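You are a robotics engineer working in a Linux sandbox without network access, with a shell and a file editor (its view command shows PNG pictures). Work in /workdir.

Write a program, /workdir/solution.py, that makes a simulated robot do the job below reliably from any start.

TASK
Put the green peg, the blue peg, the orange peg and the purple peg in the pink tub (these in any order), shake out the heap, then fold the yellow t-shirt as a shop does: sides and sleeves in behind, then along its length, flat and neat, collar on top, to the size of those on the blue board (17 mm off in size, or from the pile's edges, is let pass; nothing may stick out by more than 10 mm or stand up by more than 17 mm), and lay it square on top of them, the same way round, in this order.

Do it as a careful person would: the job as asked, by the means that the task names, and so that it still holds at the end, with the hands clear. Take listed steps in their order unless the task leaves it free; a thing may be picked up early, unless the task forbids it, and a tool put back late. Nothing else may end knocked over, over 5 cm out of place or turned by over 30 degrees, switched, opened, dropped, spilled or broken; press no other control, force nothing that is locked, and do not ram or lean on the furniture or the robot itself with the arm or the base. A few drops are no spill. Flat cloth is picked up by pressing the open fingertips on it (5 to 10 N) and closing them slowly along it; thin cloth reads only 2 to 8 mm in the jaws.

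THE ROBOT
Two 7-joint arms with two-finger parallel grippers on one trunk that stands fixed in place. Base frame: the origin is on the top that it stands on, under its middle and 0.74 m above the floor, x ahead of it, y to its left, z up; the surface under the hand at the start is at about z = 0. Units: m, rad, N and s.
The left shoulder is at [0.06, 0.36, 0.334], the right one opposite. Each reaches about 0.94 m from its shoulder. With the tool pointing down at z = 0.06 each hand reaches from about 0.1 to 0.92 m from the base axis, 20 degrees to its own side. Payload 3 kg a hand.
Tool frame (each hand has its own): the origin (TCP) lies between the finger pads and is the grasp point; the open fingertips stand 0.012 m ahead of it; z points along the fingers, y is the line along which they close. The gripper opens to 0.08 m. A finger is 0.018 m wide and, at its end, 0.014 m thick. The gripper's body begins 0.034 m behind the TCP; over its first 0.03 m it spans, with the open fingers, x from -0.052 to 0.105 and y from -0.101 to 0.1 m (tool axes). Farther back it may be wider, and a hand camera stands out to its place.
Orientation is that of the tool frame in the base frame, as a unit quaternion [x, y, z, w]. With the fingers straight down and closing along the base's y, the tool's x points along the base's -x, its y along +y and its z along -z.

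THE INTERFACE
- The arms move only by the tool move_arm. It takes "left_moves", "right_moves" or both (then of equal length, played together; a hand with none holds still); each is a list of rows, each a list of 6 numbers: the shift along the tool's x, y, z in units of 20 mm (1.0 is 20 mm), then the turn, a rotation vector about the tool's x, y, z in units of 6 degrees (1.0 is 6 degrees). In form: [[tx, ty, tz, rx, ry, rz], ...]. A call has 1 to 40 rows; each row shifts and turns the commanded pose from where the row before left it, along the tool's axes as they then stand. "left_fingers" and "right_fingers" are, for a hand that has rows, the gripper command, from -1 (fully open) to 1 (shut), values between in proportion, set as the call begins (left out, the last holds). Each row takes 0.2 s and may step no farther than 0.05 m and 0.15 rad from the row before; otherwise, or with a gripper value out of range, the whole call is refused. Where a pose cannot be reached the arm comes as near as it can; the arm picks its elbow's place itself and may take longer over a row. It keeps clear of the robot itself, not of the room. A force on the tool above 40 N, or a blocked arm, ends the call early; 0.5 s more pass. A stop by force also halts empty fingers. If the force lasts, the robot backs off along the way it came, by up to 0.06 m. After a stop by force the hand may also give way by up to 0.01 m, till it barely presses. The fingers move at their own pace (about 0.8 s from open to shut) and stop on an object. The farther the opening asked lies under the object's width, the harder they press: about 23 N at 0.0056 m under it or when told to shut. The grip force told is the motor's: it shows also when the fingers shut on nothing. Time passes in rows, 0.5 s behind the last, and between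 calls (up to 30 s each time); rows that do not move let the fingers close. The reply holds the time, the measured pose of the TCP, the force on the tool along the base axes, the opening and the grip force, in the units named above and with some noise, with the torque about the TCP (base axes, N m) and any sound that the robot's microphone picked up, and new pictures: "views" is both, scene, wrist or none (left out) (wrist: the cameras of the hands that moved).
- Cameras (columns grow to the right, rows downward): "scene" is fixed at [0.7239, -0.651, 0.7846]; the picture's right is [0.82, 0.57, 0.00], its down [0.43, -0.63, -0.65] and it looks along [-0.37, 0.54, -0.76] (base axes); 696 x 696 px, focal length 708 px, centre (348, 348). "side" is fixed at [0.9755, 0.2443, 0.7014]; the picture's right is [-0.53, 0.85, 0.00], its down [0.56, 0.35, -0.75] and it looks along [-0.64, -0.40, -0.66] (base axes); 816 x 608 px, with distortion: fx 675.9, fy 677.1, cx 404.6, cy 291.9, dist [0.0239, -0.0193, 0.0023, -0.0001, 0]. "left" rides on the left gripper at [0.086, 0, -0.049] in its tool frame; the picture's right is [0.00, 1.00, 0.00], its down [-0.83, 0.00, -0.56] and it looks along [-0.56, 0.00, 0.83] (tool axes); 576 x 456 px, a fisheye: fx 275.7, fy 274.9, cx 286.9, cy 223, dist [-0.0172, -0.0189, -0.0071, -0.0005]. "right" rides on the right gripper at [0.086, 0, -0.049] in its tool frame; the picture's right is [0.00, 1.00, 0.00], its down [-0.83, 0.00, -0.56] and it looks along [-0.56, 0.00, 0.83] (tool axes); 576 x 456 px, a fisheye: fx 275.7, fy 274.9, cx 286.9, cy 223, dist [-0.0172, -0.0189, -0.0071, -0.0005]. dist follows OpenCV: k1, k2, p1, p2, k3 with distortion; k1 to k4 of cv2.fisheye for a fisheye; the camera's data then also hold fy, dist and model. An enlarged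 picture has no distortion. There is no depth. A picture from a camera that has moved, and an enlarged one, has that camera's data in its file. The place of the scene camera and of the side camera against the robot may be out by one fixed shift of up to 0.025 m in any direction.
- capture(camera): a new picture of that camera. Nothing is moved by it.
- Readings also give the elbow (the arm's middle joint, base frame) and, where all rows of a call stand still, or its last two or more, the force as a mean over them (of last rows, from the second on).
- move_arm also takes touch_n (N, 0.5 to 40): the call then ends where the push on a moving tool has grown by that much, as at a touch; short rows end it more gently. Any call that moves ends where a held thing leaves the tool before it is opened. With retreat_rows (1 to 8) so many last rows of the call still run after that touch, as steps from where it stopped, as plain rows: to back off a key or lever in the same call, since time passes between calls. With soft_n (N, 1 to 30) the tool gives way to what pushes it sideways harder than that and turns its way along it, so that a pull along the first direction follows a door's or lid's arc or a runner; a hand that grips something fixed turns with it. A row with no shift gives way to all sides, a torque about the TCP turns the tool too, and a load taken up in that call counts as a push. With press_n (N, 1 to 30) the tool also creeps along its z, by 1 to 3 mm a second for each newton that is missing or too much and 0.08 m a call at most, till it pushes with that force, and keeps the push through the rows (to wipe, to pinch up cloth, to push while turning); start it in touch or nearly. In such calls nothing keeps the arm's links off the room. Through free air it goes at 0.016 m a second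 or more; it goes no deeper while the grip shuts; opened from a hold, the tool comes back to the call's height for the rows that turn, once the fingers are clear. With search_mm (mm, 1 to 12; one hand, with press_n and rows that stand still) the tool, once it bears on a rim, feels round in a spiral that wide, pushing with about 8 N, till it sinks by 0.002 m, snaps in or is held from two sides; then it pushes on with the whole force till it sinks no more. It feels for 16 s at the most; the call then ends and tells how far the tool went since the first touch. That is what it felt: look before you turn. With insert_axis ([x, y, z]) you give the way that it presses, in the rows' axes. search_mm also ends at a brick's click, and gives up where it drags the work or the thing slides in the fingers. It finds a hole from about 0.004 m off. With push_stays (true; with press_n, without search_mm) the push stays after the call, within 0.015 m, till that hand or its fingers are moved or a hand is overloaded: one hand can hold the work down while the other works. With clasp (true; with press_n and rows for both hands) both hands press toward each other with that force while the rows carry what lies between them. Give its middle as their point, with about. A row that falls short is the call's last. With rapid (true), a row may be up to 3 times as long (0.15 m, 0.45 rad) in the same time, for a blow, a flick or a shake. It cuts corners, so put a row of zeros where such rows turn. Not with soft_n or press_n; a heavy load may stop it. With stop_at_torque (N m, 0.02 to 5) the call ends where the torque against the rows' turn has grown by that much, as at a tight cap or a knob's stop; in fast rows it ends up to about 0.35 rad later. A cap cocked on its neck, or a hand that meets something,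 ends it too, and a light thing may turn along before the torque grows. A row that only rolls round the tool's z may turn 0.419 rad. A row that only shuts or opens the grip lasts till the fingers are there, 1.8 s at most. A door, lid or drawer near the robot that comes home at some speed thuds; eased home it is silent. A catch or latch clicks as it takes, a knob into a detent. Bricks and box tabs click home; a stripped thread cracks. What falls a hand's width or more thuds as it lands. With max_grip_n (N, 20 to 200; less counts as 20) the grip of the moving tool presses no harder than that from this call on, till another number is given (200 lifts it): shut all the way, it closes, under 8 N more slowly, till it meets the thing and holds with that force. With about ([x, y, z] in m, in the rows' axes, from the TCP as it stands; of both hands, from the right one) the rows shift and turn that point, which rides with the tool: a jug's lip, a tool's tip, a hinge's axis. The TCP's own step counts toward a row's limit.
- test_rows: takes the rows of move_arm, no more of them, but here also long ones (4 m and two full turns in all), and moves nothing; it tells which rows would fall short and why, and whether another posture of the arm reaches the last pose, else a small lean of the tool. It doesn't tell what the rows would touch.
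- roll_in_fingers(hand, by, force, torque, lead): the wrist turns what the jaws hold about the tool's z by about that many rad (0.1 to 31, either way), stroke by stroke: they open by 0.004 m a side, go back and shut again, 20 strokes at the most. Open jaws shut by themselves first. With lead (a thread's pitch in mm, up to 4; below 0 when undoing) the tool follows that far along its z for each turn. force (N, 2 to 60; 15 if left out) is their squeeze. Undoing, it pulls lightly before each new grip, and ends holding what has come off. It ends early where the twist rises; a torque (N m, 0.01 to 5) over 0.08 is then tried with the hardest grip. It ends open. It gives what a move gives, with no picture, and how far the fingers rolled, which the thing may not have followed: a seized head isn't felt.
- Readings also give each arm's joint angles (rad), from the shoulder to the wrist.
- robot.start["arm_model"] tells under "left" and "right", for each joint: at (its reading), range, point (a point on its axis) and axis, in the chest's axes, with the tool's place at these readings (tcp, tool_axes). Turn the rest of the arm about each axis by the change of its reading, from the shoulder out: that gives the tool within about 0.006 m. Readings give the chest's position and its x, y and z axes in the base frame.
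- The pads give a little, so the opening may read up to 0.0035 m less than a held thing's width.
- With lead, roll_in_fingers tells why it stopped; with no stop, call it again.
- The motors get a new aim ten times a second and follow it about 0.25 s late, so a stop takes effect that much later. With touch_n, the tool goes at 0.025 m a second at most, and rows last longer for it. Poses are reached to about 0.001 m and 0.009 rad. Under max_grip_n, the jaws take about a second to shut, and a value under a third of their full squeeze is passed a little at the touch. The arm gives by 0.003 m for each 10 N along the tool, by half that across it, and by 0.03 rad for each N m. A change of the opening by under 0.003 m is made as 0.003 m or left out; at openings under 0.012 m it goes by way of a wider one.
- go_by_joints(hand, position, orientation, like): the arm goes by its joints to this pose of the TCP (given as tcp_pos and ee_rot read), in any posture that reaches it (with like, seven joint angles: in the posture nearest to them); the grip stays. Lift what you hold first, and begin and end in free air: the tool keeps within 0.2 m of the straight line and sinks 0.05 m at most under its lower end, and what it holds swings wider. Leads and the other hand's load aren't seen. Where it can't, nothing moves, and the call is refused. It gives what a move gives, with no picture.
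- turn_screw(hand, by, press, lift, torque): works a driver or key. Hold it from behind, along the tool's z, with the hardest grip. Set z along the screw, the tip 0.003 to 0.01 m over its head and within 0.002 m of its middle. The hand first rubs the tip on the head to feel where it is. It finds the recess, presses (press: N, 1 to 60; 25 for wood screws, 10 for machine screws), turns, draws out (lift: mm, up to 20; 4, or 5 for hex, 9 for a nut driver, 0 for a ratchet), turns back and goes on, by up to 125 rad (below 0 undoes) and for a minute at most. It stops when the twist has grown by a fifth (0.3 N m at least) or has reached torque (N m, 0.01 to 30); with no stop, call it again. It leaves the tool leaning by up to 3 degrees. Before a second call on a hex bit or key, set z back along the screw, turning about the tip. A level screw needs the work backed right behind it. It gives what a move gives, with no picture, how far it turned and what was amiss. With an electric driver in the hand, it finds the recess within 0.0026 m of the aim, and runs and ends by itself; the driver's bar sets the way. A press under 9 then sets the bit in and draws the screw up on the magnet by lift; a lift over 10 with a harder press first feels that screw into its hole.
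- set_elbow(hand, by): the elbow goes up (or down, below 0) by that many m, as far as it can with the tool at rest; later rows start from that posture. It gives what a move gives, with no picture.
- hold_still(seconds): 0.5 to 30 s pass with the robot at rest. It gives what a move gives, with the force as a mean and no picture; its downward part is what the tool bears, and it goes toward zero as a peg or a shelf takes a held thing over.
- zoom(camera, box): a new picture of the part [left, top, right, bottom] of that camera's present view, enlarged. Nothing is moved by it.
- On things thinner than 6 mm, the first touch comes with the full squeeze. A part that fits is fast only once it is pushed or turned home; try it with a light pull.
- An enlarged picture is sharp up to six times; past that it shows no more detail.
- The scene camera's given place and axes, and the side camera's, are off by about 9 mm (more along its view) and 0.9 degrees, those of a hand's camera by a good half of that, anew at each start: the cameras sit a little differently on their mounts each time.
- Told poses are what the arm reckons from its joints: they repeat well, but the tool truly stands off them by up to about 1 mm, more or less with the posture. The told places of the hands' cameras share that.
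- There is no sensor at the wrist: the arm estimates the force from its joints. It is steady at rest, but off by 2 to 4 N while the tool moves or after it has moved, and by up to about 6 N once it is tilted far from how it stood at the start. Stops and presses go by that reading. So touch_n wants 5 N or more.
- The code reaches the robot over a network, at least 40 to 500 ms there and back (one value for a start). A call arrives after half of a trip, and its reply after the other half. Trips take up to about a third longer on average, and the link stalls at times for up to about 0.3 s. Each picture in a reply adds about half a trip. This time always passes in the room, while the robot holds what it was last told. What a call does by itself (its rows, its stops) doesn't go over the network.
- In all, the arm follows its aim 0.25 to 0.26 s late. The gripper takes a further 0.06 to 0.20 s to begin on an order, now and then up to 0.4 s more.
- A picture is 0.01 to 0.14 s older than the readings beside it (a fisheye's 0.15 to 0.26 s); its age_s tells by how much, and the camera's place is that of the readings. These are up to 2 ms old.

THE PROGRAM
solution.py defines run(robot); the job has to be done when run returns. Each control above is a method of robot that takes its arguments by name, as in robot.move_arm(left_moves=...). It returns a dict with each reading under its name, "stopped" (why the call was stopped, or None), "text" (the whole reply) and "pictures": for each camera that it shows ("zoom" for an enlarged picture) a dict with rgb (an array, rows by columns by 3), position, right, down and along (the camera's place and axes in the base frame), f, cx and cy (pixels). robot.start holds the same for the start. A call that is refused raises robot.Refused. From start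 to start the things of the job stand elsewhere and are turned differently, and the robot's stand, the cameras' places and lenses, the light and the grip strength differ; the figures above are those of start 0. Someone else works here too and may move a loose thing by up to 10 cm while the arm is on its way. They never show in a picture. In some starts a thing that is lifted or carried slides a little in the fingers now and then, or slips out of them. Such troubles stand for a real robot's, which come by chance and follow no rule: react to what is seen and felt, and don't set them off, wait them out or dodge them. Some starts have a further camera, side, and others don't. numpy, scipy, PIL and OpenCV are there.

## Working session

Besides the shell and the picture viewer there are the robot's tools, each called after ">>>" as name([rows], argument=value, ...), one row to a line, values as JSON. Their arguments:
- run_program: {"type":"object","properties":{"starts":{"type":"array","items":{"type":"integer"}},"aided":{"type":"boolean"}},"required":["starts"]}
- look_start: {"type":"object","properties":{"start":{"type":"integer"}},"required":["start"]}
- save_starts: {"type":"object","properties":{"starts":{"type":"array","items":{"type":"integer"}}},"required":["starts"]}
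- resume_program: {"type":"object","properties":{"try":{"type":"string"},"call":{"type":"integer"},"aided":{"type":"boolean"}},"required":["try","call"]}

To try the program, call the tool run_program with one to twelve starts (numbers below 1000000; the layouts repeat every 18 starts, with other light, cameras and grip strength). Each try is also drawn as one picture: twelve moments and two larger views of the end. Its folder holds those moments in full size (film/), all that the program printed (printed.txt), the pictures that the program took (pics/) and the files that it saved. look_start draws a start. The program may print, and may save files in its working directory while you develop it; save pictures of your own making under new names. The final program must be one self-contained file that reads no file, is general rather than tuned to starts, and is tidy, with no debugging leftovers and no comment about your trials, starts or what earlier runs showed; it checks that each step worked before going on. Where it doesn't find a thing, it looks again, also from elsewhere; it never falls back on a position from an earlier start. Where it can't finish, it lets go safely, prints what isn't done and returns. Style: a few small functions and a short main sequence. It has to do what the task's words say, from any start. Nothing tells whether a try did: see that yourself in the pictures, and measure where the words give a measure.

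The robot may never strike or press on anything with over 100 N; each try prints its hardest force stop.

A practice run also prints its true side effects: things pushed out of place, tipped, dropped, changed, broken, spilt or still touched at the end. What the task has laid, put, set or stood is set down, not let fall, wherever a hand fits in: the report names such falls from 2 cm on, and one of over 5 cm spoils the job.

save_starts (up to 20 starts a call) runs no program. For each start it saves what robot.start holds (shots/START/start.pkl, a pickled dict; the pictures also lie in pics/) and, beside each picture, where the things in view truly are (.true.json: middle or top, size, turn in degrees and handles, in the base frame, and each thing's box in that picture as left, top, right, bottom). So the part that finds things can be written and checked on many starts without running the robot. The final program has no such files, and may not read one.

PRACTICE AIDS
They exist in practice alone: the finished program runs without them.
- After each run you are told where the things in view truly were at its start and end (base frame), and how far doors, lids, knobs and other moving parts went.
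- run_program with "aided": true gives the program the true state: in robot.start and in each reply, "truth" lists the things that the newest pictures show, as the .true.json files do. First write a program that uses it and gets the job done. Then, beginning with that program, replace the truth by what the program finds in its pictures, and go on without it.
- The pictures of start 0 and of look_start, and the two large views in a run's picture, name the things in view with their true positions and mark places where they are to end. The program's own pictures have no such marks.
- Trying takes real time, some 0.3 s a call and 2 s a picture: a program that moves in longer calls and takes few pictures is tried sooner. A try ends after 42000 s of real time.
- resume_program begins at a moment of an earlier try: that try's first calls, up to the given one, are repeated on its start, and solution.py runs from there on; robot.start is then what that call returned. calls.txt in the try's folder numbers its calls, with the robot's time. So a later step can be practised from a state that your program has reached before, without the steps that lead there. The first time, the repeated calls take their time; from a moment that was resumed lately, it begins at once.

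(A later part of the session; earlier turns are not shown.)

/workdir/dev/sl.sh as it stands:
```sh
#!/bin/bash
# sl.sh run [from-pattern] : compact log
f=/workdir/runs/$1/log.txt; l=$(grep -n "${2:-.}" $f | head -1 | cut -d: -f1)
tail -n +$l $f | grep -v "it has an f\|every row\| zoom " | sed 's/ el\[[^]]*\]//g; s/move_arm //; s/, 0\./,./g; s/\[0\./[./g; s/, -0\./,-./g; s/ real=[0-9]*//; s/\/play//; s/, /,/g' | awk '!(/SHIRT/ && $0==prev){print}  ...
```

```bash
cd /workdir; sed -n 260,502p src/p6_cloth.py; cat dev/log.py
```

```text
        ways[hand] = [*pinching(grips[hand], shirt.yaw + 90), pose_at(grips[hand] - 0.12 * shirt.axes[0], 0.25, shirt.yaw + 90),
                      pose_at(end - 0.3 * along, 0.5, site.yaw + 90), *laying(end, site.yaw, 0.47, site.yaw + 90, 0.023)]
    ways = pinch(work, fitted(work.table, ways, PINCH), 0.045)
    arms.follow(part(ways, 0, 2))
    shake(arms, site.yaw)
    lay_down(arms, part(ways, 2))
    return site.middle


# ---------------------------------------------------------------- folding

def side_plans(table, shirt, side, at_hem, at_shoulder, beyond):
    """Plans that lift the shirt on a line along it, so that its side hangs, and lay it back with the side underneath.

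    The line is laid a little beyond where it lay, which draws the body taut."""
    grips = {"left": shirt.place(shirt.ends(at_hem)[1] - 0.014, at_hem),
             "right": shirt.place(shirt.ends(at_shoulder)[0] + 0.02, at_shoulder)}
    out = side * shirt.axes[1]
    return fitted(table, {hand: [*pinching(grip, shirt.yaw), pose_at(grip - 0.015 * out, 0.06, shirt.yaw),
                                 *laying(grip + beyond * out, shirt.yaw + 90 * side, 0.16, shirt.yaw, 0.026)]
                          for hand, grip in grips.items()}, PINCH)


def fold_first_side(work, shirt, site):
    """Fold the side that has more room, and draw the shirt that way if the other side needs it."""
    middle, half, options = shirt.square_up(0.03, 0.2).mean(), work.pile.size[1] / 2 - 0.018, []
    for shift, side in itertools.product((0, 0.015, 0.03), (1, -1)):
        first = side_plans(work.table, shirt, side, middle + side * (half - 0.006), middle + side * half, 0.014 + shift)
        moved = copy.copy(shirt)
        moved.points = shirt.points + side * (shift + 0.015) * shirt.axes[1]
        moved.turn_to(shirt.yaw)
        line = middle + side * (shift + 0.008 - half)
        options.append((max(first[0].lack, side_plans(work.table, moved, -side, line, line, 0)[0].lack), first))
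        if options[-1][0] < 0.002:
            break
    lay_down(work.arms, pinch(work, min(options, key=lambda option: round(option[0], 3))[1], 0.05, ALL_LAYERS))
    return shirt.middle


def fold_second_side(work, shirt, site):
    """Fold the side whose sleeve still shows, to the width of the pile."""
    body, chest = np.median(shirt.sides(0.03, 0.2), 0), shirt.sides(0.27, 0.35)
    side = 1 if chest[:, 1].max() - body[1] > body[0] - chest[:, 0].min() else -1
    done = (1 - side) // 2
    shirt.square_up(0.01, 0.39, np.eye(2)[done])
    at_hem, at_shoulder = (np.median(shirt.sides(first, first + 0.06)[:, done]) for first in (0.02, 0.33))
    width = work.pile.size[1] - 0.02
    plans = side_plans(work.table, shirt, side, at_hem + side * (width - 0.004), at_shoulder + side * width, 0)
    lay_down(work.arms, pinch(work, plans, 0.05, ALL_LAYERS))
    return shirt.middle


# Where the fingertips go along the pile and how high over it, and the share of the hands' twist that is left there.
LAY = [(-0.095, 0.245, 1), (-0.095, 0.205, 1), (-0.0507, 0.155, 1), (-0.0063, 0.105, 0.6), (0.037, 0.055, 0.3),
       (0.076, 0.021, 0), (0.116, 0.021, 0), (0.116, 0.11, 0)]
STACK = {1: ((2, 0.06), (1, 0.03), (20, 0.03)), 4: ((0.3, 2), (0.03, 0.2), (0.3, 20)), 6: (0.2, (0.03, 0.2), 0.05),
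         **dict.fromkeys(range(7, 12), (0.2, (0.3, 0.1), 0.04)), 12: (0.2, (0.2, 0.1), 0.04), 13: (0.2, (0.1, 0.05), 0.04)}
INSETS = [0.029, -0.052]  # how far to the left of the strip's right and left edges the hands pinch
DIPS = [-90] * 6 + [27] * 5 + [24, 10, 3, -5, -90, -90]


def stack_way(hand, strip, pile, grip, across, lean, twist, roll=0):
    """One hand's waypoints: it pinches the strip in its turn, twists outward, and lays it so far across the pile."""
    side, hang, aside = SIDES[hand], lean + twist, grip - 0.23 * strip.axes[1]
    start = {"left": [(grip, 0.1, lean), (grip, PINCH_Z, lean), *[(grip, 0.022, 10)] * 3, (grip, 0.06, 10)],
             "right": [*[(aside, 0.16, lean)] * 3, (grip, 0.1, lean), (grip, PINCH_Z, lean), (grip, 0.06, lean + 7)]}[hand]
    poses = [pose_at(point, z, strip.yaw - 90 * side, -tilt) for point, z, tilt in [*start, (grip, 0.2, hang)]]
    # The unlike grips turn the cloth a little to the left, so the hands draw it taut and lay it turned to the right.
    yaw, (out, behind) = strip.yaw + wrap(pile.yaw - strip.yaw) - 3.5, {"left": (0.022, 0), "right": (0.007, 0.005)}[hand]
    tips = [pose_at(grip + out * strip.axes[1], pile.top + LAY[0][1], strip.yaw - 90 * side, -hang, -side * roll / 2)]
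    for along, z, share in LAY:
        place = pile.middle + [along - behind * (1 - share), across + out] @ heading(np.array([yaw, yaw + 90]))
        tilt = share * np.array([twist, roll]) + (1 - share) * np.array([18, 25])
        tips.append(pose_at(place, pile.top + z, yaw - 90 * side, -lean - tilt[0], -side * tilt[1]))
    tips = np.array([tips[0], np.mean(tips[:2], 0), *tips[1:]])
    tips[:, :3] -= rotation(tips).apply([0, 0, 1]) * [0.02, 0.02, 0.012]
    return [*poses, *tips]


def stack_plans(table, strip, pile):
    """Plans that lift the strip on the line of its last fold and lay it on the pile, the hem's half underneath.

    The sides stay tucked in only if each hand twists outward after its pinch. Over the pile the left hand has to lean
    inward, away from its arm's base, so it pinches first and leaning farther in still."""
    strip.square_up(0.03, 0.38)
    line = np.percentile(strip.along, 0.02) + pile.size[0] - 0.002
    from_hem = np.percentile(strip.along, 99.5) - line
    right, left = np.median(strip.sides(from_hem - 0.02, from_hem + 0.02), 0) + INSETS
    middle = np.median(strip.sides(from_hem, from_hem + 0.17).mean(1))
    choices = [{"left": stack_way("left", strip, pile, strip.place(line, left), left - middle, -45, 35, roll),
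                "right": stack_way("right", strip, pile, strip.place(line, right), right - middle, lean, twist)}
               for roll, (lean, twist) in itertools.product((30, -30), ((24, 36), (42, 32)))]
    for folded in (0.203, 0.215, FOLDED):
        plans = [plan for ways in choices for plan in fitted(table, ways, STACK, spare=0.002, folded=folded, dips=DIPS)]
        yield from sorted(plans, key=lambda plan: (plan.lack > 0.008, plan.cost + abs(plan.ways["right"][4, 4])))[:2]


def shove(work, goal):
    """Push the board by its edge, along the axis that points nearest to a place for the pile.

    The fingertips graze the table and lean only a little, or they would wedge on the edge."""
    arms, pile = work.arms, work.pile
    hand, quarter = min(HANDS, key=lambda hand: norm(pile.middle - SHOULDER[hand][:2])), pile.quarter(goal - pile.middle)
    travel = pile.yaw + 90 * quarter
    ahead = heading(travel)
    touch, far = pile.middle - (work.pushed_from.size[quarter % 2] / 2 + 0.028) * ahead, (goal - pile.middle) @ ahead
    way = [unwound(hand, pose_at(touch + out * ahead, z, travel + 180, 20))
           for out, z in ((-0.025, 0.13), (-0.025, 0.03), (-0.025, 0.017), (-0.012, 0.0148), (far, 0.0152))]
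    work.go({hand: way[0]}, opening=0.08)
    arms.follow({hand: way[1:2]})
    with suppress(Trouble):
        arms.play(interpolate({hand: [arms.pose(hand), *way[2:]]}, 0.012))
    pile.middle = pile.middle + max((arms.pose(hand)[:2] - touch) @ ahead, 0) * ahead
    back = arms.pose(hand) - np.r_[0.025 * ahead, 0, 0, 0, 0]
    arms.play(interpolate({hand: [arms.pose(hand), back, raised(back, 0.1)]}, 0.025))
    work.table.set_pile(pile)


def push_pile(work, goal):
    for _ in range(3):
        shove(work, goal)
        if norm(see_pile(work).middle - goal) < 0.02:
            return
    raise Trouble("the board doesn't go where it is pushed")


def put_pile_back(work):
    if work.pushed_from:
        if norm(see_pile(work).middle - work.pushed_from.middle) > 0.015:
            push_pile(work, work.pushed_from.middle)
        work.pushed_from = None


def stack(work, strip, site):
    """Fold the strip along its length onto the pile; a board that is out of reach is pushed nearer first."""
    arms, pile, gap = work.arms, see_pile(work), 0.055
    if norm(pile.in_reach() - pile.middle) > 0.015:
        work.pushed_from = copy.copy(pile)
        push_pile(work, pile.in_reach())
    plans = itertools.islice(stack_plans(work.table, strip, work.pile), work.shortfalls % 4, None)
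    ways = work.approach(plans, gap, 0.008)
    nip(arms, {"left": ways["left"][1].copy()}, gap, WITH_SIDES)
    ways["left"][3] = ways["left"][4]
    arms.follow(part(ways, 2, 4))
    nip(arms, {"right": ways["right"][4].copy()}, gap, WITH_SIDES)
    arms.follow(part(ways, 5, 10), step=0.025)
    check_hold(arms, HANDS)
    lay_down(arms, part(ways, 10), 0.02, 0.025)
    return work.pile.middle


def pat_plans(table, pile, leftmost):
    """Plans that dab the shirt's folded end and its middle, from its right edge so far to the left."""
    spots = np.array(list(itertools.product((-0.005, 0.045), np.linspace(-0.066, leftmost, 4))))
    dabs = [pose_at(pile.middle + spot, pile.top + rise, pile.yaw + 90)
            for spot in spots @ heading(np.array([pile.yaw, pile.yaw + 90])) for rise in (0.06, 0.018, 0.018, 0.06)]
    way = [raised(dabs[0], TRAVEL_Z), *dabs, raised(dabs[-1], TRAVEL_Z)]
    return either_hand(table, way, {index: (0.2, 0.05, 2) for index, pose in enumerate(way) if pose[2] < pile.top + 0.02})


def pat(work):
    """Press the shirt on the pile flat with the open fingertips, as far to the left as there is room."""
    arms, pile = work.arms, work.pile
    work.table.add(inside(TABLE, pile.middle, pile.size, pile.yaw), pile.top + 0.01)
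    plans = [plan for leftmost in (0.066, 0.055, 0.044) for plan in pat_plans(work.table, pile, leftmost)]
    plans = iter(sorted(plans, key=lambda plan: plan.cost > 20))
    for _ in range(2):
        (hand, way), = work.approach(plans, 0.08).items()
        with suppress(OutOfReach):
            return arms.follow({hand: [raised(pose, pose[2] + tip_rise(pose)) for pose in way[1:]]}, step=0.03)
        arms.rise(hand, TRAVEL_Z)
    raise Trouble("the shirt isn't pressed flat")


ROUNDS = 12


def next_step(shirt, site):
    """What the shirt needs next, going by how it lies."""
    hem = shirt.hem(site.yaw)
    if hem and shirt.front_up and abs(wrap(bearing(hem[1] - hem[0]) - 90 - site.yaw)) < 25:
        length, width = np.ptp(shirt.along), np.ptp(shirt.square_up(0.03, 0.17))
        for shortest, narrowest, widest, step in ((0.415, 0.29, 0.34, fold_first_side), (0.415, 0.215, 0.28, fold_second_side),
                                                  (0.415, 0.15, 0.215, stack)):
            if 0 < length - shortest < 0.075 and narrowest < width <= widest:
                return step
    if hem and norm(hem[1] - hem[0]) > 0.265:
        return lay_flat
    ends = two_ends(shirt)
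    in_reach = all(norm(end - SHOULDER[hand][:2]) < 0.82 for hand, end in ends.items())
    return spread if in_reach and norm(ends["left"] - ends["right"]) > 0.27 else pull_out


def faults(work):
    """What is amiss with the shirt as it lies on the pile."""
    pile = work.pile
    shirt = Outline(work.look(pile.middle, 0.2, 0.42), pile.middle, pile.yaw, pile.top + 0.016)
    edges = np.percentile([shirt.along, shirt.across], [0.02, 99.98], 1) - shirt.axes @ pile.middle
    size, off = abs(edges[1] - edges[0] - pile.size).max(), abs(edges - np.outer([-0.5, 0.5], pile.size)).max()
    return [text for text, amiss in ((f"the shirt is {1000 * size:.0f} mm off the size of the others", size > 0.017),
                                     (f"the shirt lies {1000 * off:.0f} mm off the pile's edges", off > 0.017),
                                     ("the shirt's front isn't on top", not shirt.front_up)) if amiss]


def fold_shirt(work, views):
    """Look at the shirt and do what it needs next, till it is on the pile."""
    work.pile = Pile(views)
    work.arms.table = Table(views, work.pile)
    site, middle = choose_site(work.table), shirt_place(views)
    see_pile(work)
    for _ in range(ROUNDS):
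        try:
            shirt = see_shirt(work, middle, site.yaw)
            step = next_step(shirt, site)
            middle, work.shortfalls = step(work, shirt, site), 0
            if step is stack:
                return
        except Trouble as trouble:
            print(f"Looking again: {trouble}.")
            work.shortfalls += isinstance(trouble, OutOfReach)
            work.let_go()
            put_pile_back(work)
    raise Trouble("the shirt isn't folded and on the pile")


def run(robot):
    work, undone = Work(robot), []
    try:
        views, left_out = put_pegs_away(work)
        undone += [f"the {colour} peg isn't in the tub" for colour in left_out]
        fold_shirt(work, views)
        pat(work)
        undone += faults(work)
    except (Trouble, robot.Refused) as trouble:
        undone.append(f"the job was broken off: {trouble}")
        work.let_go()
    try:
        put_pile_back(work)
        work.go({})
    except (Trouble, robot.Refused) as trouble:
        undone.append(f"the table isn't left in order: {trouble}")
        work.let_go()
    print("Not done: " + "; ".join(undone) + "." if undone else "Done.")


# ---- dev: logging
import os, sys, time, pickle, traceback
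START = int(os.getcwd().split('start')[-1]) if 'start' in os.getcwd() else 0
LOG = open('log.txt', 'w'); T0 = time.time(); DEV = dict(n=0, shots=True)
def log(*a): print(*a, file=LOG, flush=True)
def stack_names(): return '/'.join([f.name for f in traceback.extract_stack() if f.filename == __file__ or 'solution' in f.filename][2:-2][-4:])
def shirt_truth(r):
    for t in r.get('truth') or []:
        if t['name'] == 'yellow t-shirt': return {k: v for k, v in t.items() if k not in ('name', 'box')}
def names_now(): return [f.name for f in traceback.extract_stack()]
class Spy:
    def __init__(s, robot): s.r, s.start, s.Refused = robot, robot.start, robot.Refused
    def __getattr__(s, name):
        def call(**k):
            DEV['n'] += 1; where = stack_names()
            if time.time() - T0 > DEV.get("limit", 7800) or DEV['n'] > 320: raise TimeoutError('watchdog')
            if DEV['shots'] and name == 'move_arm' and k.get('views') == 'none' and (('max_grip_n' in k or len(k.get('left_moves', [])) > 8) and 'stack' in names_now() and 'go' not in names_now() or DEV.pop('snap', 0)): k['views'] = 'both'
            try: r = getattr(s.r, name)(**k)
            except s.Refused as e: log(DEV['n'], name, where, 'REFUSED', e); raise
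            line = f"{DEV['n']} {name} {where} t={r.get('time')} real={time.time() - T0:.0f} {r.get('stopped') or ''}"
            for h in HANDS:
                if h + '_moves' in k and name == 'move_arm':
                    e = (Rotation.from_quat(r[h + '_ee_rot']) * DOWN.inv()).as_euler('ZYX', degrees=True).round().astype(int).tolist()
                    line += f" | {h[0]}{len(k.get(h + '_moves', []))} {r[h + '_tcp_pos']} {e} F{r[h + '_force']} g{r[h + '_finger_gap']} {r[h + '_grip_force']} el{np.round(r[h + '_joint angles'], 1).tolist()}"
                if name == 'go_by_joints' and h == k['hand']: line += f" {h} {r[h + '_tcp_pos']} {r[h + '_joint angles']}"
            log(line)
            extra = [l for l in r.get('text', '').split('\n') if l and l.split(':')[0].split('_')[-1] not in ('time', 'pos', 'rot', 'force', 'torque', 'gap', 'joint angles', 'elbow', 'chest position', 'chest axes', 'mean force') and 'joints allow' not in l]
            if extra: log('      ', extra)
            for t in r.get('truth') or []:
                if t['name'].startswith('folded') and t['centre'][2] > 0.03: DEV['pile'] = (t['centre'], t['yaw'])
                if 'centre' in t and 'yellow t' not in t['name']:
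                    was = DEV.setdefault('at', {}).setdefault(t['name'], t['centre'])
                    if norm(np.subtract(was, t['centre'])) > 0.003: log('      MOVED', t['name'], was, t['centre'], t.get('yaw'), t.get('tilt')); DEV['at'][t['name']] = t['centre']
            if r.get('pictures') and shirt_truth(r) and 'peg' not in where and 'survey' not in where:
                DEV['truth'] = shirt_truth(r); log('      SHIRT', DEV['truth'])
            return r
        return call
_look = Work.look
def look_saved(s, middle, *a, **k):
    v = _look(s, middle, *a, **k); t = DEV.get('truth') or {}
    pickle.dump((v.picture, v.hand, v.tool.as_quat(), s.eyes.error, s.eyes.table_colour, middle, t), open(f"look{DEV['n']:03d}.pkl", 'wb'))
    return v
Work.look = look_saved
_app = Work.approach
def plan_logged(s, plans, opening, *a):
    seen = []; t = time.process_time()
    def gen():
        for p in plans: seen.append(p); yield p
    W = _app(s, gen(), opening, *a); p = [p for p in seen if p.ways is W][0]
    log('   PLAN #%d lack %.3f cost %.0f cpu %.1f' % (len(seen), p.lack, p.cost, time.process_time() - t))
    for h in W: log('      ', h, [[*q[:3].round(3).tolist(), *q[3:].round().astype(int).tolist()] for q in W[h]])
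    return W
Work.approach = plan_logged
_next = next_step
def next_step(shirt, site, *a):
    step = _next(shirt, site, *a); log('   NEXT', step.__name__, 'yaw %.1f len %.3f' % (shirt.yaw, np.ptp(shirt.along)), 'middle', shirt.middle.round(3), 'front', shirt.front_up, site); return step
_pile = Pile.__init__
def pile_logged(s, *a):
    _pile(s, *a); log('   PILE', s.middle.round(4), s.size.round(4), round(float(s.yaw), 1), 'TRUE', DEV.get('pile'))
Pile.__init__ = pile_logged
_lay = lay_down
_run = run
def run(robot):
    globals().update(VARIANTS.get(START, {}))
    try: (MAIN or _run)(Spy(robot))
    except Exception as e:
        log(traceback.format_exc()); print('STOP', DEV['n'], repr(e), [f.name for f in traceback.extract_tb(e.__traceback__)][2:])
    print('calls', DEV['n'], 'real %.0f' % (time.time() - T0))
MAIN = None; VARIANTS = {}
```

```bash
cd /workdir/dev; export OMP_NUM_THREADS=1; for r in 343; do echo == $r; cat ../runs/035_start$r/printed.txt; bash sl.sh 035_start$r "NEXT stack" | cut -c1-900 | head -60; done
```

```text
== 343
Looking again: a place is out of reach.
Looking again: the cloth isn't in the fingers.
Not done: the job was broken off: the shirt isn't folded and on the pile.
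calls 179 real 3236
   NEXT stack yaw 55.0 len 0.450 middle [ 0.385 -0.034] front True Site(hem=array([.527,.144]),yaw=55,middle=array([ 0.40081318,-.03621345]))
95 look/go/travel t=271.7  | l11 [.3007,.6592,.3195] [0,0,0] F[.8,.5,1.1] g0.0157 0.0 | r11 [.2978,.2418,.3437] [15,22,0] F[-0.4,.3,-.7] g0.0157 0.1
   PILE [.2091 0.2163] [.226 0.188] 61.5 TRUE None
97 ready/go/travel t=285.6  | l26 [.3612,-.0183,.0972] [-33,45,0] F[.6,1.4,1.1] g0.0545 0.0 | r26 [.6186,-.1967,.1601] [146,-24,0] F[-0.1,.8,-1.2] g0.0548 0.1
98 test_rows plan_logged/approach/ready/shortfall t=None 
       ["left hand would fall short: row 37 (row 37: the arm would meet the robot's body; short by 0.009 m and 0.052 rad; another posture of the arm reaches the last pose)"]
99 ready/go/travel t=287.8  | l7 [.3576,-.02,.1] [-34,45,0] F[1.6,.4,1.7] g0.0545 0.1 | r7 [.6186,-.197,.1603] [146,-24,0] F[.0,1.1,-.5] g0.0548 0.1
100 test_rows plan_logged/approach/ready/shortfall t=None 
   PLAN #2 lack 0.000 cost 74 cpu 7.5
       left [[.358,-.019,.1,-34,45,0],[.358,-.019,.012,-34,44,0],[.358,-.019,.022,-34,-19,0],[.358,-.019,.022,-34,-24,0],[.358,-.019,.022,-34,-27,0],[.358,-.019,.06,-34,-17,0],[.358,-.019,.2,-34,7,0],[.345,-.005,.308,-34,10,-15],[.233,.083,.308,-33,10,-22],[.122,.171,.307,-35,12,-24],[.122,.171,.267,-43,17,-13],[.145,.208,.217,-55,23,-23],[.17,.244,.167,-42,32,-37],[.194,.28,.117,-33,28,-39],[.216,.312,.083,-32,25,-32],[.237,.346,.083,-25,18,-31],[.237,.346,.172,-25,17,-32]]
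       right [[.618,-.196,.16,146,-24,0],[.618,-.196,.16,146,-25,0],[.618,-.196,.16,146,-25,0],[.428,-.067,.1,146,-26,0],[.428,-.067,.012,146,-24,0],[.428,-.067,.06,146,-36,0],[.428,-.067,.2,146,-61,0],[.437,-.073,.303,146,-60,0],[.325,.014,.303,147,-60,0],[.214,.101,.303,148,-60,0],[.214,.101,.263,147,-65,-3],[.237,.139,.213,142,-78,-15],[.26,.179,.164,134,-78,-4],[.282,.217,.115,133,-72,9],[.302,.252,.081,125,-60,20],[.323,.286,.081,139,-54,24],[.323,.286,.17,140,-52,21]]
101 stack/nip/follow t=289.7  | l6 [.358,-.02,.0187] [-34,44,0] F[-2.3,1.3,11.4] g0.0545 0.1
102 stack/nip/shut t=293.3  | l3 [.3587,-.0205,.0188] [-34,44,0] F[.2,1.2,12.3] g0.0058 20.2
103 fold_shirt/stack/follow t=296.9  | l13 [.3557,-.0185,.0206] [-35,-27,0] F[-0.1,.6,7.6] g0.0058 19.8 | r13 [.4278,-.0673,.0999] [146,-26,0] F[.5,.4,.0] g0.0548 0.1
104 stack/nip/follow t=298.8  | r6 [.4294,-.0673,.0187] [146,-23,0] F[-4.3,-.3,12.9] g0.0548 0.2
105 stack/nip/shut t=302.0  | r3 [.4303,-.0668,.019] [146,-23,0] F[-0.2,1.8,11.2] g0.0067 26.2
106 fold_shirt/stack/follow t=307.9  | l25 [.1303,.1627,.3042] [-35,12,-24] F[1.9,.2,-.5] g0.0055 19.2 | r25 [.214,.1009,.3009] [147,-61,0] F[.5,1.4,-1.5] g0.0064 25.2
       ['left hand out of reach,approached as far as the arm can: row 25 (row 25: joint 2,4 at its end (1 is at the shoulder); short by 0.013 m and 0.0 rad)']
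107 fold_shirt/let_go/follow t=311.3  | l13 [.1499,-.0771,.0513] [-35,11,-24] F[1.4,-2.5,3.9] g0.0055 19.1 | r13 [.2328,-.1376,.0737] [147,-61,0] F[-2.0,3.7,-1.6] g0.0064 25.4
108 fold_shirt/let_go/follow t=313.1 stopped in row 2 (left hand): the force on the tool changed by as much as was asked; the commanded pose now lies on the row's line,as far along as the tool got | l2 [.1503,-.0782,.0355] [-35,11,-24] F[4.3,-2.6,6.1] g0.0055 19.6 | r2 [.2326,-.1383,.075] [147,-61,0] F[-3.7,4.0,-3.2] g0.0064 25.0
       ["stopped in row 2 (left hand): the force on the tool changed by as much as was asked; the commanded pose now lies on the row's line,as far along as the tool got"]
109 fold_shirt/let_go/follow t=315.1  | l3 [.1503,-.0789,.0373] [-35,11,-24] F[1.9,-2.3,5.0] g0.0342 0.0
110 fold_shirt/let_go/follow t=316.7  | r3 [.2332,-.1385,.0754] [147,-61,0] F[-0.7,2.0,-.5] g0.0354 0.1
111 let_go/rise/follow t=317.9  | l3 [.1492,-.0779,.1462] [-35,12,-24] F[1.1,.4,-.2] g0.0345 0.0
112 let_go/rise/follow t=319.1  | r3 [.2341,-.138,.1506] [147,-61,0] F[-0.3,2.0,-1.9] g0.0354 0.1
113 look/go/travel t=325.3  | l27 [.3005,.66,.3215] [0,0,0] F[-0.8,.3,-.6] g0.0345 0.1 | r27 [.4774,.0082,.4223] [42,22,0] F[-1.0,.7,.6] g0.0354 0.0
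115 go_by_joints see_shirt/look_saved/look/untwist t=330.3  left [.3003,.6601,.32] [-0.754,-.492,-.136,2.594,-.07,1.04,-.838]
116 go_by_joints see_shirt/look_saved/look/untwist t=334.5  right [.3804,-.58,.3204] [-0.497,-.48,-.098,2.585,-.058,1.033,-.817]
117 look/go/travel t=340.2  | l25 [.2313,-.1772,.4249] [-47,22,0] F[.3,2.0,1.7] g0.0345 0.2 | r25 [.3803,-.5803,.3203] [15,0,0] F[-0.8,-.3,-.3] g0.0354 0.1
119 go_by_joints see_shirt/look_saved/look/untwist t=343.9  left [.2993,.6605,.3193] [-0.742,-.496,-.148,2.595,-.082,1.038,-.829]
   NEXT pull_out yaw 63.7 len 0.189 middle [ 0.175 -0.111] front True Site(hem=array([.527,.144]),yaw=55,middle=array([ 0.40081318,-.03621345]))
120 ready/go/travel t=349.2  | l22 [.1742,-.0319,.1007] [-82,0,0] F[-0.2,.6,1.5] g0.0496 0.0 | r22 [.3803,-.5802,.3203] [15,0,0] F[-0.8,-.3,-.1] g0.0505 0.1
121 test_rows plan_logged/approach/ready/shortfall t=None 
   PLAN #1 lack 0.000 cost 0 cpu 0.0
       left [[.175,-.031,.1,-82,0,0],[.175,-.031,.012,-82,0,0],[.175,-.031,.06,-82,0,0],[.29,.019,.12,-112,0,0],[.376,.046,.06,-142,0,0],[.405,.069,.024,-142,0,0],[.428,.087,.024,-142,0,0],[.428,.087,.12,-142,0,0]]
122 pinch/nip/follow t=351.2  | l6 [.1754,-.0323,.0199] [-82,-1,-1] F[2.7,3.7,25.2] g0.0493 0.0
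123 pinch/nip/shut t=354.2  | l3 [.1733,-.0335,.0205] [-82,-1,0] F[-3.0,1.7,26.5] g0.0038 22.6
124 pull_out/lay_down/follow t=357.0  | l11 [.4063,.0716,.0188] [-142,0,0] F[-1.3,-1.3,5.7] g0.0029 19.2
125 pull_out/lay_down/follow t=359.6  | l10 [.4285,.0868,.1192] [-142,0,0] F[1.2,-.6,.0] g0.04 0.1
126 look/go/travel t=363.7  | l17 [.3408,-.1486,.422] [-61,22,0] F[.4,.0,-.1] g0.04 0.1 | r17 [.3803,-.58,.3202] [15,0,0] F[-0.7,-.3,.1] g0.0505 0.0
128 go_by_joints see_shirt/look_saved/look/untwist t=367.7  left [.3011,.6596,.32] [-0.749,-.494,-.134,2.594,-.08,1.038,-.826]
   NEXT spread yaw 55.0 len 0.334 middle [ 0.267 -0.042] front True Site(hem=array([.527,.144]),yaw=55,middle=array([ 0.40081318,-.03621345]))
129 ready/go/travel t=378.1  | l40 [.168,-.1387,.1035] [-146,2,1] F[1.9,.5,.8] g0.0499 0.1 | r40 [.4129,.0414,.1501] [35,1,0] F[-0.2,-.2,-.9] g0.0505 0.0
130 ready/go/travel t=379.3  | l3 [.1701,-.1379,.0994] [-146,2,1] F[1.6,.2,1.3] g0.0499 0.1 | r3 [.414,.0408,.0999] [35,1,0] F[-0.5,.1,.2] g0.0505 0.1
131 test_rows plan_logged/approach/ready/shortfall t=None 
   PLAN #1 lack 0.000 cost 0 cpu 0.0
       left [[.17,-.138,.1,-145,2,1],[.17,-.138,.012,-145,1,0],[.17,-.138,.2,-145,4,11],[.214,-.057,.42,-166,4,12],[.317,.132,.405,-215,1,3],[.339,.276,.315,-215,1,1],[.257,.125,.17,-215,-2,-1],[.198,-.029,.04,-215,0,0],[.198,-.029,.04,-215,0,0],[.198,-.029,.13,-215,0,0]]
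       right [[.413,.041,.1,35,1,0],[.413,.041,.012,35,1,0],[.413,.041,.2,35,2,4],[.466,.012,.42,14,1,4],[.588,-.057,.435,-35,0,1],[.715,.012,.345,-35,-1,1],[.602,-.116,.17,-35,0,0],[.477,-.224,.04,-35,0,0],[.477,-.224,.04,-35,0,0],[.477,-.224,.13,-35,0,0]]
132 pinch/nip/follow t=381.2  | l6 [.1695,-.1393,.0149] [-145,1,0] F[.3,.1,7.9] g0.0499 0.1 | r6 [.414,.0422,.0173] [35,1,1] F[-1.5,-1.7,14.2] g0.0502 0.1
133 pinch/nip/shut t=384.2  | l3 [.1697,-.1393,.0151] [-145,1,0] F[-0.2,1.0,6.6] g0.0035 20.7 | r3 [.4139,.0433,.0175] [35,0,1] F[-2.1,1.8,12.6] g0.0104 19.8
134 fold_shirt/spread/follow t=388.3  | l17 [.3174,.1311,.4041] [145,1,3] F[.5,-.6,-.7] g0.0035 20.6 | r17 [.5862,-.0548,.4315] [-35,0,1] F[-1.1,-.6,-1.0] g0.009 18.9
135 fold_shirt/spread/follow t=389.3  | l2 [.2788,.1587,.4061] [145,2,3] F[13.3,-9.4,.9] g0.0035 20.8 | r2 [.6233,-.0816,.4343] [-35,0,1] F[-13.6,8.6,-2.3] g0.0087 17.6
136 fold_shirt/spread/follow t=390.5 stopped in row 2 (right hand): the held thing left the tool; the commanded pose is now the measured one | l5 [.2667,.1671,.4043] [145,1,3] F[.4,-.9,-.8] g0.0035 21.3 | r5 [.6375,-.0931,.4355] [-36,0,1] F[-1.4,.5,-.5] g0.0 26.3
       ['stopped in row 2 (right hand): the held thing left the tool; the commanded pose is now the measured one']
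137 fold_shirt/spread/follow t=391.3  | l1 [.2729,.1628,.4052] [145,1,3] F[-1.4,.4,.5] g0.0035 21.2 | r1 [.632,-.0883,.4346] [-35,0,1] F[.0,-.2,-.3] g0.0 26.6
138 fold_shirt/spread/shake t=394.5  | l7 [.2732,.1636,.4047] [145,1,3] F[1.1,-.2,.0] g0.0035 20.6 | r7 [.6315,-.0888,.4347] [-35,0,1] F[-0.7,1.2,-.4] g0.0 26.4
139 fold_shirt/let_go/follow t=397.9  | l14 [.4543,.075,.0521] [145,1,3] F[-0.7,.1,3.7] g0.0035 20.9
140 fold_shirt/let_go/follow t=399.5 stopped in row 1 (left hand): the force on the tool changed by as much as was asked; the commanded pose now lies on the row's line,as far along as the tool got | l1 [.454,.0748,.0412] [145,1,3] F[.7,-.3,5.9] g0.0035 20.8
       ["stopped in row 1 (left hand): the force on the tool changed by as much as was asked; the commanded pose now lies on the row's line,as far along as the tool got"]
141 fold_shirt/let_go/follow t=401.6  | l3 [.4546,.0742,.0426] [145,2,3] F[1.4,-.9,3.7] g0.0351 0.0
```

```bash
cd /workdir/dev; export OMP_NUM_THREADS=1; for r in 347; do echo == $r; cat ../runs/035_start$r/printed.txt; bash sl.sh 035_start$r "NEXT stack" | cut -c1-700 | head -60; done
```

```text
== 347
Looking again: a move was stopped: stopped in row 27 (left hand): the arm was blocked (arm near the other arm); the commanded pose is now the measured one.
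Not done: the job was broken off: a move was stopped: stopped in row 2 (left hand): the force on the tool passed its limit at 40 N (the readings are from after the stop); the commanded pose is now the measured one.
calls 137 real 2156
   NEXT stack yaw -2.9 len 0.449 middle [.473 0.184] front True Site(hem=array([.698,.171]),yaw=0,middle=array([.478,.171]))
93 look/go/travel t=250.1  | l15 [.6268,.5997,.3419] [23,22,0] F[-0.8,-1.9,1.1] g0.0156 0.1 | r15 [.3806,-.579,.32] [15,0,0] F[1.5,.3,-.9] g0.0156 0.0
   PILE [.5426 0.564 ] [.23  0.188] -17.7 TRUE None
95 shove/go/travel t=253.9  | l11 [.5868,.7048,.1305] [72,20,0] F[.8,-.8,.6] g0.0802 0.0 | r11 [.3799,-.5798,.32] [15,0,0] F[1.7,-.1,-1.5] g0.0802 0.0
96 push_pile/shove/follow t=255.1  | l3 [.5886,.7045,.0304] [73,20,0] F[.1,-.6,-.6] g0.0802 0.1
97 stack/push_pile/shove t=258.8  | l16 [.5389,.5573,.0152] [72,20,0] F[.8,.8,-.1] g0.0802 0.1
98 stack/push_pile/shove t=260.5  | l5 [.5474,.5807,.0996] [72,20,0] F[.5,-.3,-.7] g0.0802 0.0
99 look/go/travel t=263.5  | l12 [.5926,.4573,.343] [10,22,0] F[-1.2,.4,1.4] g0.0802 0.1 | r12 [.3797,-.58,.3199] [15,0,0] F[2.0,.0,-.6] g0.0802 0.1
   PILE [.503  0.4407] [.228 0.188] -17.7 TRUE None
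101 ready/go/travel t=270.4  | l20 [.4717,.2211,.1] [-91,44,0] F[-1.1,-1.7,-.4] g0.0551 0.1 | r20 [.4693,-.1031,.1591] [89,-24,0] F[.3,.9,.8] g0.0551 0.0
102 test_rows plan_logged/approach/ready/shortfall t=None 
   PLAN #1 lack 0.000 cost 4 cpu 1.5
       left [[.472,.221,.1,-91,44,0],[.472,.221,.012,-91,44,0],[.472,.221,.022,-91,-19,0],[.472,.221,.022,-91,-22,0],[.472,.221,.022,-92,-24,0],[.472,.221,.06,-91,-20,0],[.472,.221,.2,-91,9,0],[.477,.24,.308,-91,10,-15],[.461,.382,.308,-101,10,-23],[.444,.523,.307,-111,10,-30],[.444,.523,.267,-111,10,-30],[.485,.507,.217,-111,10,-30],[.525,.489,.167,-111,17,-28],[.564,.472,.117,-111,17,-28],[.6,.457,.083,-107,15,-31],[.637,.442,.083,-110,16,-29],[.637,.442,.172,-108,14,-33]]
       right [[.467,-.102,.16,89,-24,0],[.467,-.102,.16,89,-24,0],[.467,-.102,.16,89,-24,0],[.471,.128,.1,89,-24,0],[.471,.128,.012,89,-24,0],[.471,.128,.06,89,-29,0],[.471,.128,.2,89,-60,0],[.47,.118,.303,89,-60,0],[.43,.265,.303,79,-60,0],[.39,.412,.303,69,-60,0],[.39,.412,.263,69,-60,0],[.431,.396,.213,69,-60,0],[.475,.381,.164,69,-54,9],[.517,.367,.115,69,-52,16],[.555,.354,.081,69,-49,23],[.592,.34,.081,64,-50,16],[.592,.34,.17,68,-48,23]]
103 stack/nip/follow t=272.3  | l6 [.4724,.2203,.0188] [-91,44,0] F[-3.1,-.4,9.7] g0.0551 0.4
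104 stack/nip/shut t=275.6  | l3 [.4726,.2194,.0191] [-90,44,0] F[-1.1,-.8,9.1] g0.0057 22.3
105 fold_shirt/stack/follow t=278.9  | l13 [.4717,.223,.0205] [-91,-24,0] F[1.2,.3,4.4] g0.0057 21.8 | r13 [.4711,.129,.0999] [89,-23,0] F[1.2,1.8,-.5] g0.0551 0.1
106 stack/nip/follow t=280.8  | r6 [.471,.1293,.0191] [89,-24,0] F[.8,.7,8.3] g0.0551 0.9
107 stack/nip/shut t=283.6  | r3 [.4716,.1291,.019] [89,-24,0] F[2.6,1.5,6.8] g0.0068 26.6
108 fold_shirt/stack/follow t=290.1 stopped in row 27 (left hand): the arm was blocked (arm near the other arm); the commanded pose is now the measured one | l27 [.4452,.5106,.3045] [-111,10,-29] F[-3.1,-3.4,.4] g0.0053 20.8 | r27 [.3952,.4008,.2972] [69,-59,1] F[5.1,6.3,.8] g0.0065 25.4
       ['stops so far: 1','stopped in row 27 (left hand): the arm was blocked (arm near the other arm); the commanded pose is now the measured one']
109 fold_shirt/let_go/follow t=297.9  | l12 [.3797,.3039,.0504] [-110,10,-29] F[-3.4,-5.6,4.3] g0.0057 21.3 | r12 [.3325,.1927,.0728] [69,-60,1] F[5.8,10.1,-1.5] g0.0065 25.5
       ['stops so far: 1']
110 fold_shirt/let_go/follow t=299.7 stopped in row 2 (left hand): the force on the tool changed by as much as was asked; the commanded pose now lies on the row's line,as far along as the tool got | l2 [.382,.3019,.033] [-111,9,-29] F[-3.1,-5.4,7.7] g0.0057 21.2 | r2 [.3313,.195,.0729] [69,-59,1] F[5.8,11.1,-2.9] g0.0065 25.2
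       ['stops so far: 1',"stopped in row 2 (left hand): the force on the tool changed by as much as was asked; the commanded pose now lies on the row's line,as far along as the tool got"]
111 fold_shirt/let_go/follow t=301.8  | l3 [.3825,.3024,.0354] [-111,9,-29] F[-3.9,-1.4,9.1] g0.0334 0.0
       ['stops so far: 1']
112 fold_shirt/let_go/follow t=303.1  | r3 [.3312,.1943,.0738] [69,-60,1] F[3.5,5.6,-.1] g0.0353 0.0
       ['stops so far: 1']
113 let_go/rise/follow t=304.3  | l3 [.3811,.3046,.1455] [-110,10,-29] F[.5,-.4,-.6] g0.0346 0.0
       ['stops so far: 1']
114 let_go/rise/follow t=305.4  | r3 [.3311,.194,.1497] [69,-59,1] F[3.0,4.7,.7] g0.0353 0.0
       ['stops so far: 1']
115 look/go/travel t=310.9  | l24 [.5935,.4568,.3419] [10,22,0] F[-0.5,.2,.7] g0.0346 0.1 | r24 [.3799,-.5797,.3206] [15,0,0] F[.0,1.7,-2.8] g0.0353 0.0
       ['stops so far: 1']
117 go_by_joints see_pile/look_saved/look/untwist t=316.4  left [.2998,.66,.3197] [-0.747,-.497,-.143,2.597,-.077,1.037,-.836]
       ['stops so far: 1']
   PILE [.5025 0.441 ] [.228 0.188] -17.7 TRUE None
118 shove/go/travel t=321.3  | l19 [.4586,.3015,.1296] [-108,20,0] F[-0.6,-.8,.2] g0.0798 0.1 | r19 [.3798,-.5799,.3205] [15,0,0] F[.0,1.6,-2.8] g0.0798 0.0
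       ['stops so far: 1']
119 push_pile/shove/follow t=322.4  | l3 [.4579,.3014,.0303] [-108,20,0] F[-0.4,-.1,.7] g0.0798 0.1
       ['stops so far: 1']
120 put_pile_back/push_pile/shove t=324.5 stopped in row 8 (left hand): the force on the tool passed its limit at 40 N (the readings are from after the stop); the commanded pose is now the measured one | l16 [.4689,.3341,.0195] [-108,20,-1] F[-1.7,-1.3,2.7] g0.0798 0.1
       ['stops so far: 2,the hardest at 40 N','stopped in row 8 (left hand): the force on the tool passed its limit at 40 N (the readings are from after the stop); the commanded pose is now the measured one']
121 put_pile_back/push_pile/shove t=326.1  | l5 [.4604,.3105,.0988] [-108,20,-1] F[-1.6,-.4,-1.1] g0.0798 0.0
       ['stops so far: 2,the hardest at 40 N']
122 look/go/travel t=330.7  | l20 [.5948,.4677,.3425] [12,22,0] F[-1.0,-1.7,.6] g0.0798 0.1 | r20 [.3799,-.5798,.3205] [15,0,0] F[.3,1.6,-2.4] g0.0798 0.1
       ['stops so far: 2,the hardest at 40 N']
   PILE [.5074 0.4472] [.228 0.188] -18.4 TRUE None
124 shove/go/travel t=335.3  | l19 [.4604,.3094,.1297] [-109,20,0] F[-0.3,-1.6,.7] g0.0798 0.0 | r19 [.3798,-.5799,.3204] [15,0,0] F[-0.1,.9,-2.4] g0.0798 0.1
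       ['stops so far: 2,the hardest at 40 N']
125 push_pile/shove/follow t=336.4  | l3 [.4616,.3073,.0299] [-108,20,0] F[-1.4,-1.2,-.2] g0.0798 0.1
       ['stops so far: 2,the hardest at 40 N']
126 put_pile_back/push_pile/shove t=340.4  | l16 [.5086,.445,.0207] [-109,20,1] F[-4.4,-7.5,12.4] g0.0794 0.1
       ['stops so far: 2,the hardest at 40 N']
127 put_pile_back/push_pile/shove t=341.4 stopped in row 2 (left hand): the force on the tool passed its limit at 40 N (the readings are from after the stop); the commanded pose is now the measured one | l5 [.5048,.4372,.0196] [-108,20,1] F[-0.9,-1.7,.9] g0.0798 0.1
       ['stops so far: 3,the hardest at 40 N','stopped in row 2 (left hand): the force on the tool passed its limit at 40 N (the readings are from after the stop); the commanded pose is now the measured one']
128 let_go/rise/follow t=342.9  | l4 [.5053,.437,.1487] [-108,20,1] F[.1,-1.2,-.7] g0.0798 0.0
       ['stops so far: 3,the hardest at 40 N']
129 look/go/travel t=347.7  | l21 [.6296,.597,.3424] [23,22,0] F[-0.9,-1.2,.4] g0.0798 0.1 | r21 [.38,-.5798,.3204] [15,0,0] F[-1.2,1.5,-2.0] g0.0798 0.1
```

```bash
cd /workdir/dev; export OMP_NUM_THREADS=1; for r in 356; do echo == $r; cat ../runs/035_start$r/printed.txt; bash sl.sh 035_start$r "NEXT stack" | cut -c1-700 | head -44; done
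```

```text
== 356
Looking again: a place is out of reach.
Looking again: there is no room for the hands.
Looking again: a place is out of reach.
Looking again: a place is out of reach.
Looking again: a place is out of reach.
Looking again: a place is out of reach.
Looking again: a place is out of reach.
Not done: the job was broken off: the shirt isn't folded and on the pile; the table isn't left in order: a place is out of reach.
calls 239 real 4364
   NEXT stack yaw 43.1 len 0.450 middle [ 0.365 -0.067] front True Site(hem=array([.536,.081]),yaw=45,middle=array([ 0.38043651,-.07456349]))
95 look/go/travel t=310.2  | l11 [.2998,.6604,.3203] [0,0,0] F[.4,.5,.0] g0.016 0.0 | r11 [.2425,.2486,.3424] [47,22,0] F[1.5,.0,.1] g0.016 0.1
   PILE [.1797 0.1802] [.228 0.186] 42.6 TRUE None
97 ready/go/travel t=322.3  | l21 [.3394,-.0459,.099] [-46,45,1] F[1.0,.5,.3] g0.0552 0.1 | r21 [.5575,-.273,.1589] [133,-24,0] F[2.5,2.5,-1.0] g0.0552 0.1
98 test_rows plan_logged/approach/ready/shortfall t=None 
   PLAN #1 lack 0.000 cost 34 cpu 5.4
       left [[.342,-.045,.1,-47,45,0],[.342,-.045,.012,-47,44,0],[.342,-.045,.022,-47,-21,0],[.342,-.045,.022,-47,-25,0],[.342,-.045,.022,-47,-28,0],[.342,-.045,.06,-47,-22,0],[.342,-.045,.2,-47,6,0],[.332,-.028,.308,-47,10,-15],[.207,.069,.308,-49,10,-22],[.082,.165,.307,-52,10,-25],[.082,.165,.267,-58,16,-15],[.117,.193,.217,-69,22,-19],[.152,.219,.167,-56,29,-35],[.186,.245,.117,-50,21,-37],[.217,.268,.083,-47,17,-30],[.248,.293,.083,-47,17,-28],[.248,.293,.172,-47,15,-29]]
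       right [[.557,-.273,.16,133,-24,0],[.557,-.273,.16,133,-24,0],[.557,-.273,.16,133,-24,0],[.399,-.106,.1,133,-24,0],[.399,-.106,.012,133,-24,0],[.399,-.106,.06,133,-32,0],[.399,-.106,.2,133,-60,0],[.406,-.113,.303,133,-60,0],[.276,-.021,.303,131,-60,0],[.146,.071,.303,129,-60,-1],[.146,.071,.263,129,-61,-3],[.18,.099,.213,128,-75,-18],[.215,.129,.164,125,-72,-11],[.248,.159,.115,126,-69,6],[.278,.185,.081,121,-59,17],[.309,.211,.081,123,-54,19],[.309,.211,.17,125,-51,20]]
99 stack/nip/follow t=324.9  | l6 [.3422,-.0458,.0187] [-47,44,0] F[-1.8,2.4,10.6] g0.0552 0.0
100 stack/nip/shut t=328.0  | l3 [.3424,-.0465,.0188] [-47,44,0] F[.0,-.2,9.1] g0.006 18.2
101 fold_shirt/stack/follow t=333.2  | l13 [.3402,-.0444,.0211] [-47,-28,0] F[-2.0,.2,7.0] g0.006 16.8 | r13 [.3997,-.1057,.1008] [133,-24,0] F[2.1,1.0,-1.4] g0.0552 0.1
102 stack/nip/follow t=336.0  | r6 [.4001,-.1053,.0188] [133,-23,0] F[1.8,.8,9.9] g0.0552 0.6
103 stack/nip/shut t=338.7  | r3 [.401,-.1054,.0184] [134,-24,0] F[2.3,1.7,8.9] g0.0064 17.1
104 fold_shirt/stack/follow t=346.4  | l27 [.0907,.1569,.3038] [-51,11,-24] F[-1.4,-1.8,.7] g0.0056 16.3 | r27 [.1448,.0725,.2998] [129,-60,-1] F[3.4,3.2,-.8] g0.0064 17.1
       ['left hand out of reach,approached as far as the arm can: row 27 (row 27: joint 2,4 at its end (1 is at the shoulder); short by 0.012 m and 0.0 rad)']
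105 fold_shirt/let_go/follow t=350.8  | l14 [.1482,-.1029,.0522] [-51,10,-24] F[.1,-3.0,1.9] g0.0056 16.5 | r14 [.1984,-.1849,.072] [129,-60,-2] F[3.9,2.1,-1.0] g0.0064 17.3
106 fold_shirt/let_go/follow t=352.9 stopped in row 2 (left hand): the force on the tool changed by as much as was asked; the commanded pose now lies on the row's line,as far along as the tool got | l2 [.1466,-.1031,.0356] [-51,11,-25] F[.9,-1.9,5.6] g0.0056 17.0 | r2 [.1992,-.1853,.0743] [128,-60,-1] F[1.5,3.3,-2.4] g0.0064 17.0
       ["stopped in row 2 (left hand): the force on the tool changed by as much as was asked; the commanded pose now lies on the row's line,as far along as the tool got"]
107 fold_shirt/let_go/follow t=355.3  | l3 [.1462,-.1025,.0367] [-51,11,-25] F[-0.9,-2.2,3.9] g0.0344 0.1
108 fold_shirt/let_go/follow t=361.6  | r3 [.1993,-.1854,.0755] [128,-60,-1] F[3.3,1.6,-.8] g0.0352 0.0
109 let_go/rise/follow t=363.1  | l3 [.146,-.1017,.1468] [-51,10,-24] F[-0.9,-2.0,.2] g0.0348 0.0
110 let_go/rise/follow t=364.9  | r3 [.1998,-.1857,.1496] [129,-60,-1] F[2.7,1.2,-1.0] g0.0352 0.1
111 look/go/travel t=370.9  | l25 [.2973,.6603,.3218] [0,0,0] F[-0.2,-.3,.6] g0.0348 0.1 | r25 [.4534,-.0341,.4229] [40,22,0] F[2.9,.0,-.4] g0.0352 0.0
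113 go_by_joints see_shirt/look_saved/look/untwist t=377.7  left [.2998,.6599,.3204] [-0.749,-.497,-.14,2.595,-.075,1.04,-.831]
114 go_by_joints see_shirt/look_saved/look/untwist t=381.3  right [.38,-.5801,.3202] [-0.497,-.478,-.099,2.583,-.054,1.037,-.82]
115 look/go/travel t=387.3  | l25 [.2362,-.1656,.421] [-20,22,0] F[-0.4,.6,.6] g0.0348 0.1 | r25 [.3802,-.5799,.3199] [15,0,0] F[2.6,.2,-1.0] g0.0352 0.0
117 go_by_joints see_shirt/look_saved/look/untwist t=392.3  left [.2989,.6601,.3201] [-0.726,-.497,-.164,2.595,-.086,1.044,-.831]
   NEXT pull_out yaw 45.0 len 0.172 middle [ 0.166 -0.133] front True Site(hem=array([.536,.081]),yaw=45,middle=array([ 0.38043651,-.07456349]))
118 look/go/travel t=396.6  | l16 [.3014,.6601,.3202] [0,0,0] F[-0.9,.0,.2] g0.0348 0.1 | r16 [.4536,-.0333,.4231] [40,22,0] F[2.0,.9,.1] g0.0352 0.1
120 look/go/travel t=403.7  | l25 [.2403,-.1657,.421] [-19,22,0] F[-0.5,-.2,1.2] g0.0348 0.0 | r25 [.3809,-.5801,.3205] [15,0,0] F[1.6,.5,.1] g0.0352 0.1
122 go_by_joints see_shirt/look_saved/look/untwist t=408.6  left [.2993,.6595,.3202] [-0.723,-.501,-.164,2.599,-.094,1.038,-.817]
   NEXT pull_out yaw 45.0 len 0.172 middle [ 0.166 -0.133] front True Site(hem=array([.536,.081]),yaw=45,middle=array([ 0.38043651,-.07456349]))
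123 ready/go/travel t=413.9  | l20 [.2997,.6596,.3203] [0,0,0] F[-0.3,.0,-.1] g0.0496 0.2 | r20 [.1278,-.0647,.0996] [124,3,11] F[1.5,.1,-1.4] g0.0504 0.1
124 test_rows plan_logged/approach/ready/shortfall t=None 
       ["right hand would fall short: row 24,28,30 (row 24: the arm would meet the robot's body; short by 0.01 m and 0.087 rad; no clear posture reaches the last pose from here; it does with the tool turned by [-0.035,-.262,.0] rad about the base axes)"]
   PLAN #3 lack 0.000 cost 46 cpu 0.0
       right [[.129,-.064,.1,124,3,11],[.129,-.064,.012,124,-8,0],[.129,-.064,.06,131,-24,19],[.064,.026,.12,110,29,51],[.019,.086,.06,117,11,14],[-0.001,.116,.024,139,6,4],[-0.018,.141,.024,132,-2,3],[-0.018,.141,.12,127,-3,1]]
125 pinch/nip/follow t=416.6  | r6 [.1289,-.0646,.0189] [124,-8,1] F[.8,2.2,13.6] g0.0504 0.2
126 pinch/nip/shut t=419.7  | r3 [.1289,-.064,.0182] [124,-8,0] F[2.0,.7,8.6] g0.0072 20.5
127 pull_out/lay_down/follow t=424.7  | r24 [.0241,.0766,.0646] [117,13,19] F[1.4,-.5,.1] g0.006 16.8
       ["right hand out of reach,approached as far as the arm can: row 20 (row 20: the arm would meet the robot's body; short by 0.013 m and 0.105 rad)"]
128 pull_out/lay_down/follow t=428.3  | r5 [.0068,.1047,.038] [131,9,8] F[2.7,1.5,-1.7] g0.0056 16.0
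       ["right hand out of reach,approached as far as the arm can: row 4 (row 4: the arm would meet the robot's body; short by 0.006 m and 0.052 rad)"]
129 set_elbow lay_down/follow/raise_elbows t=429.5 
```

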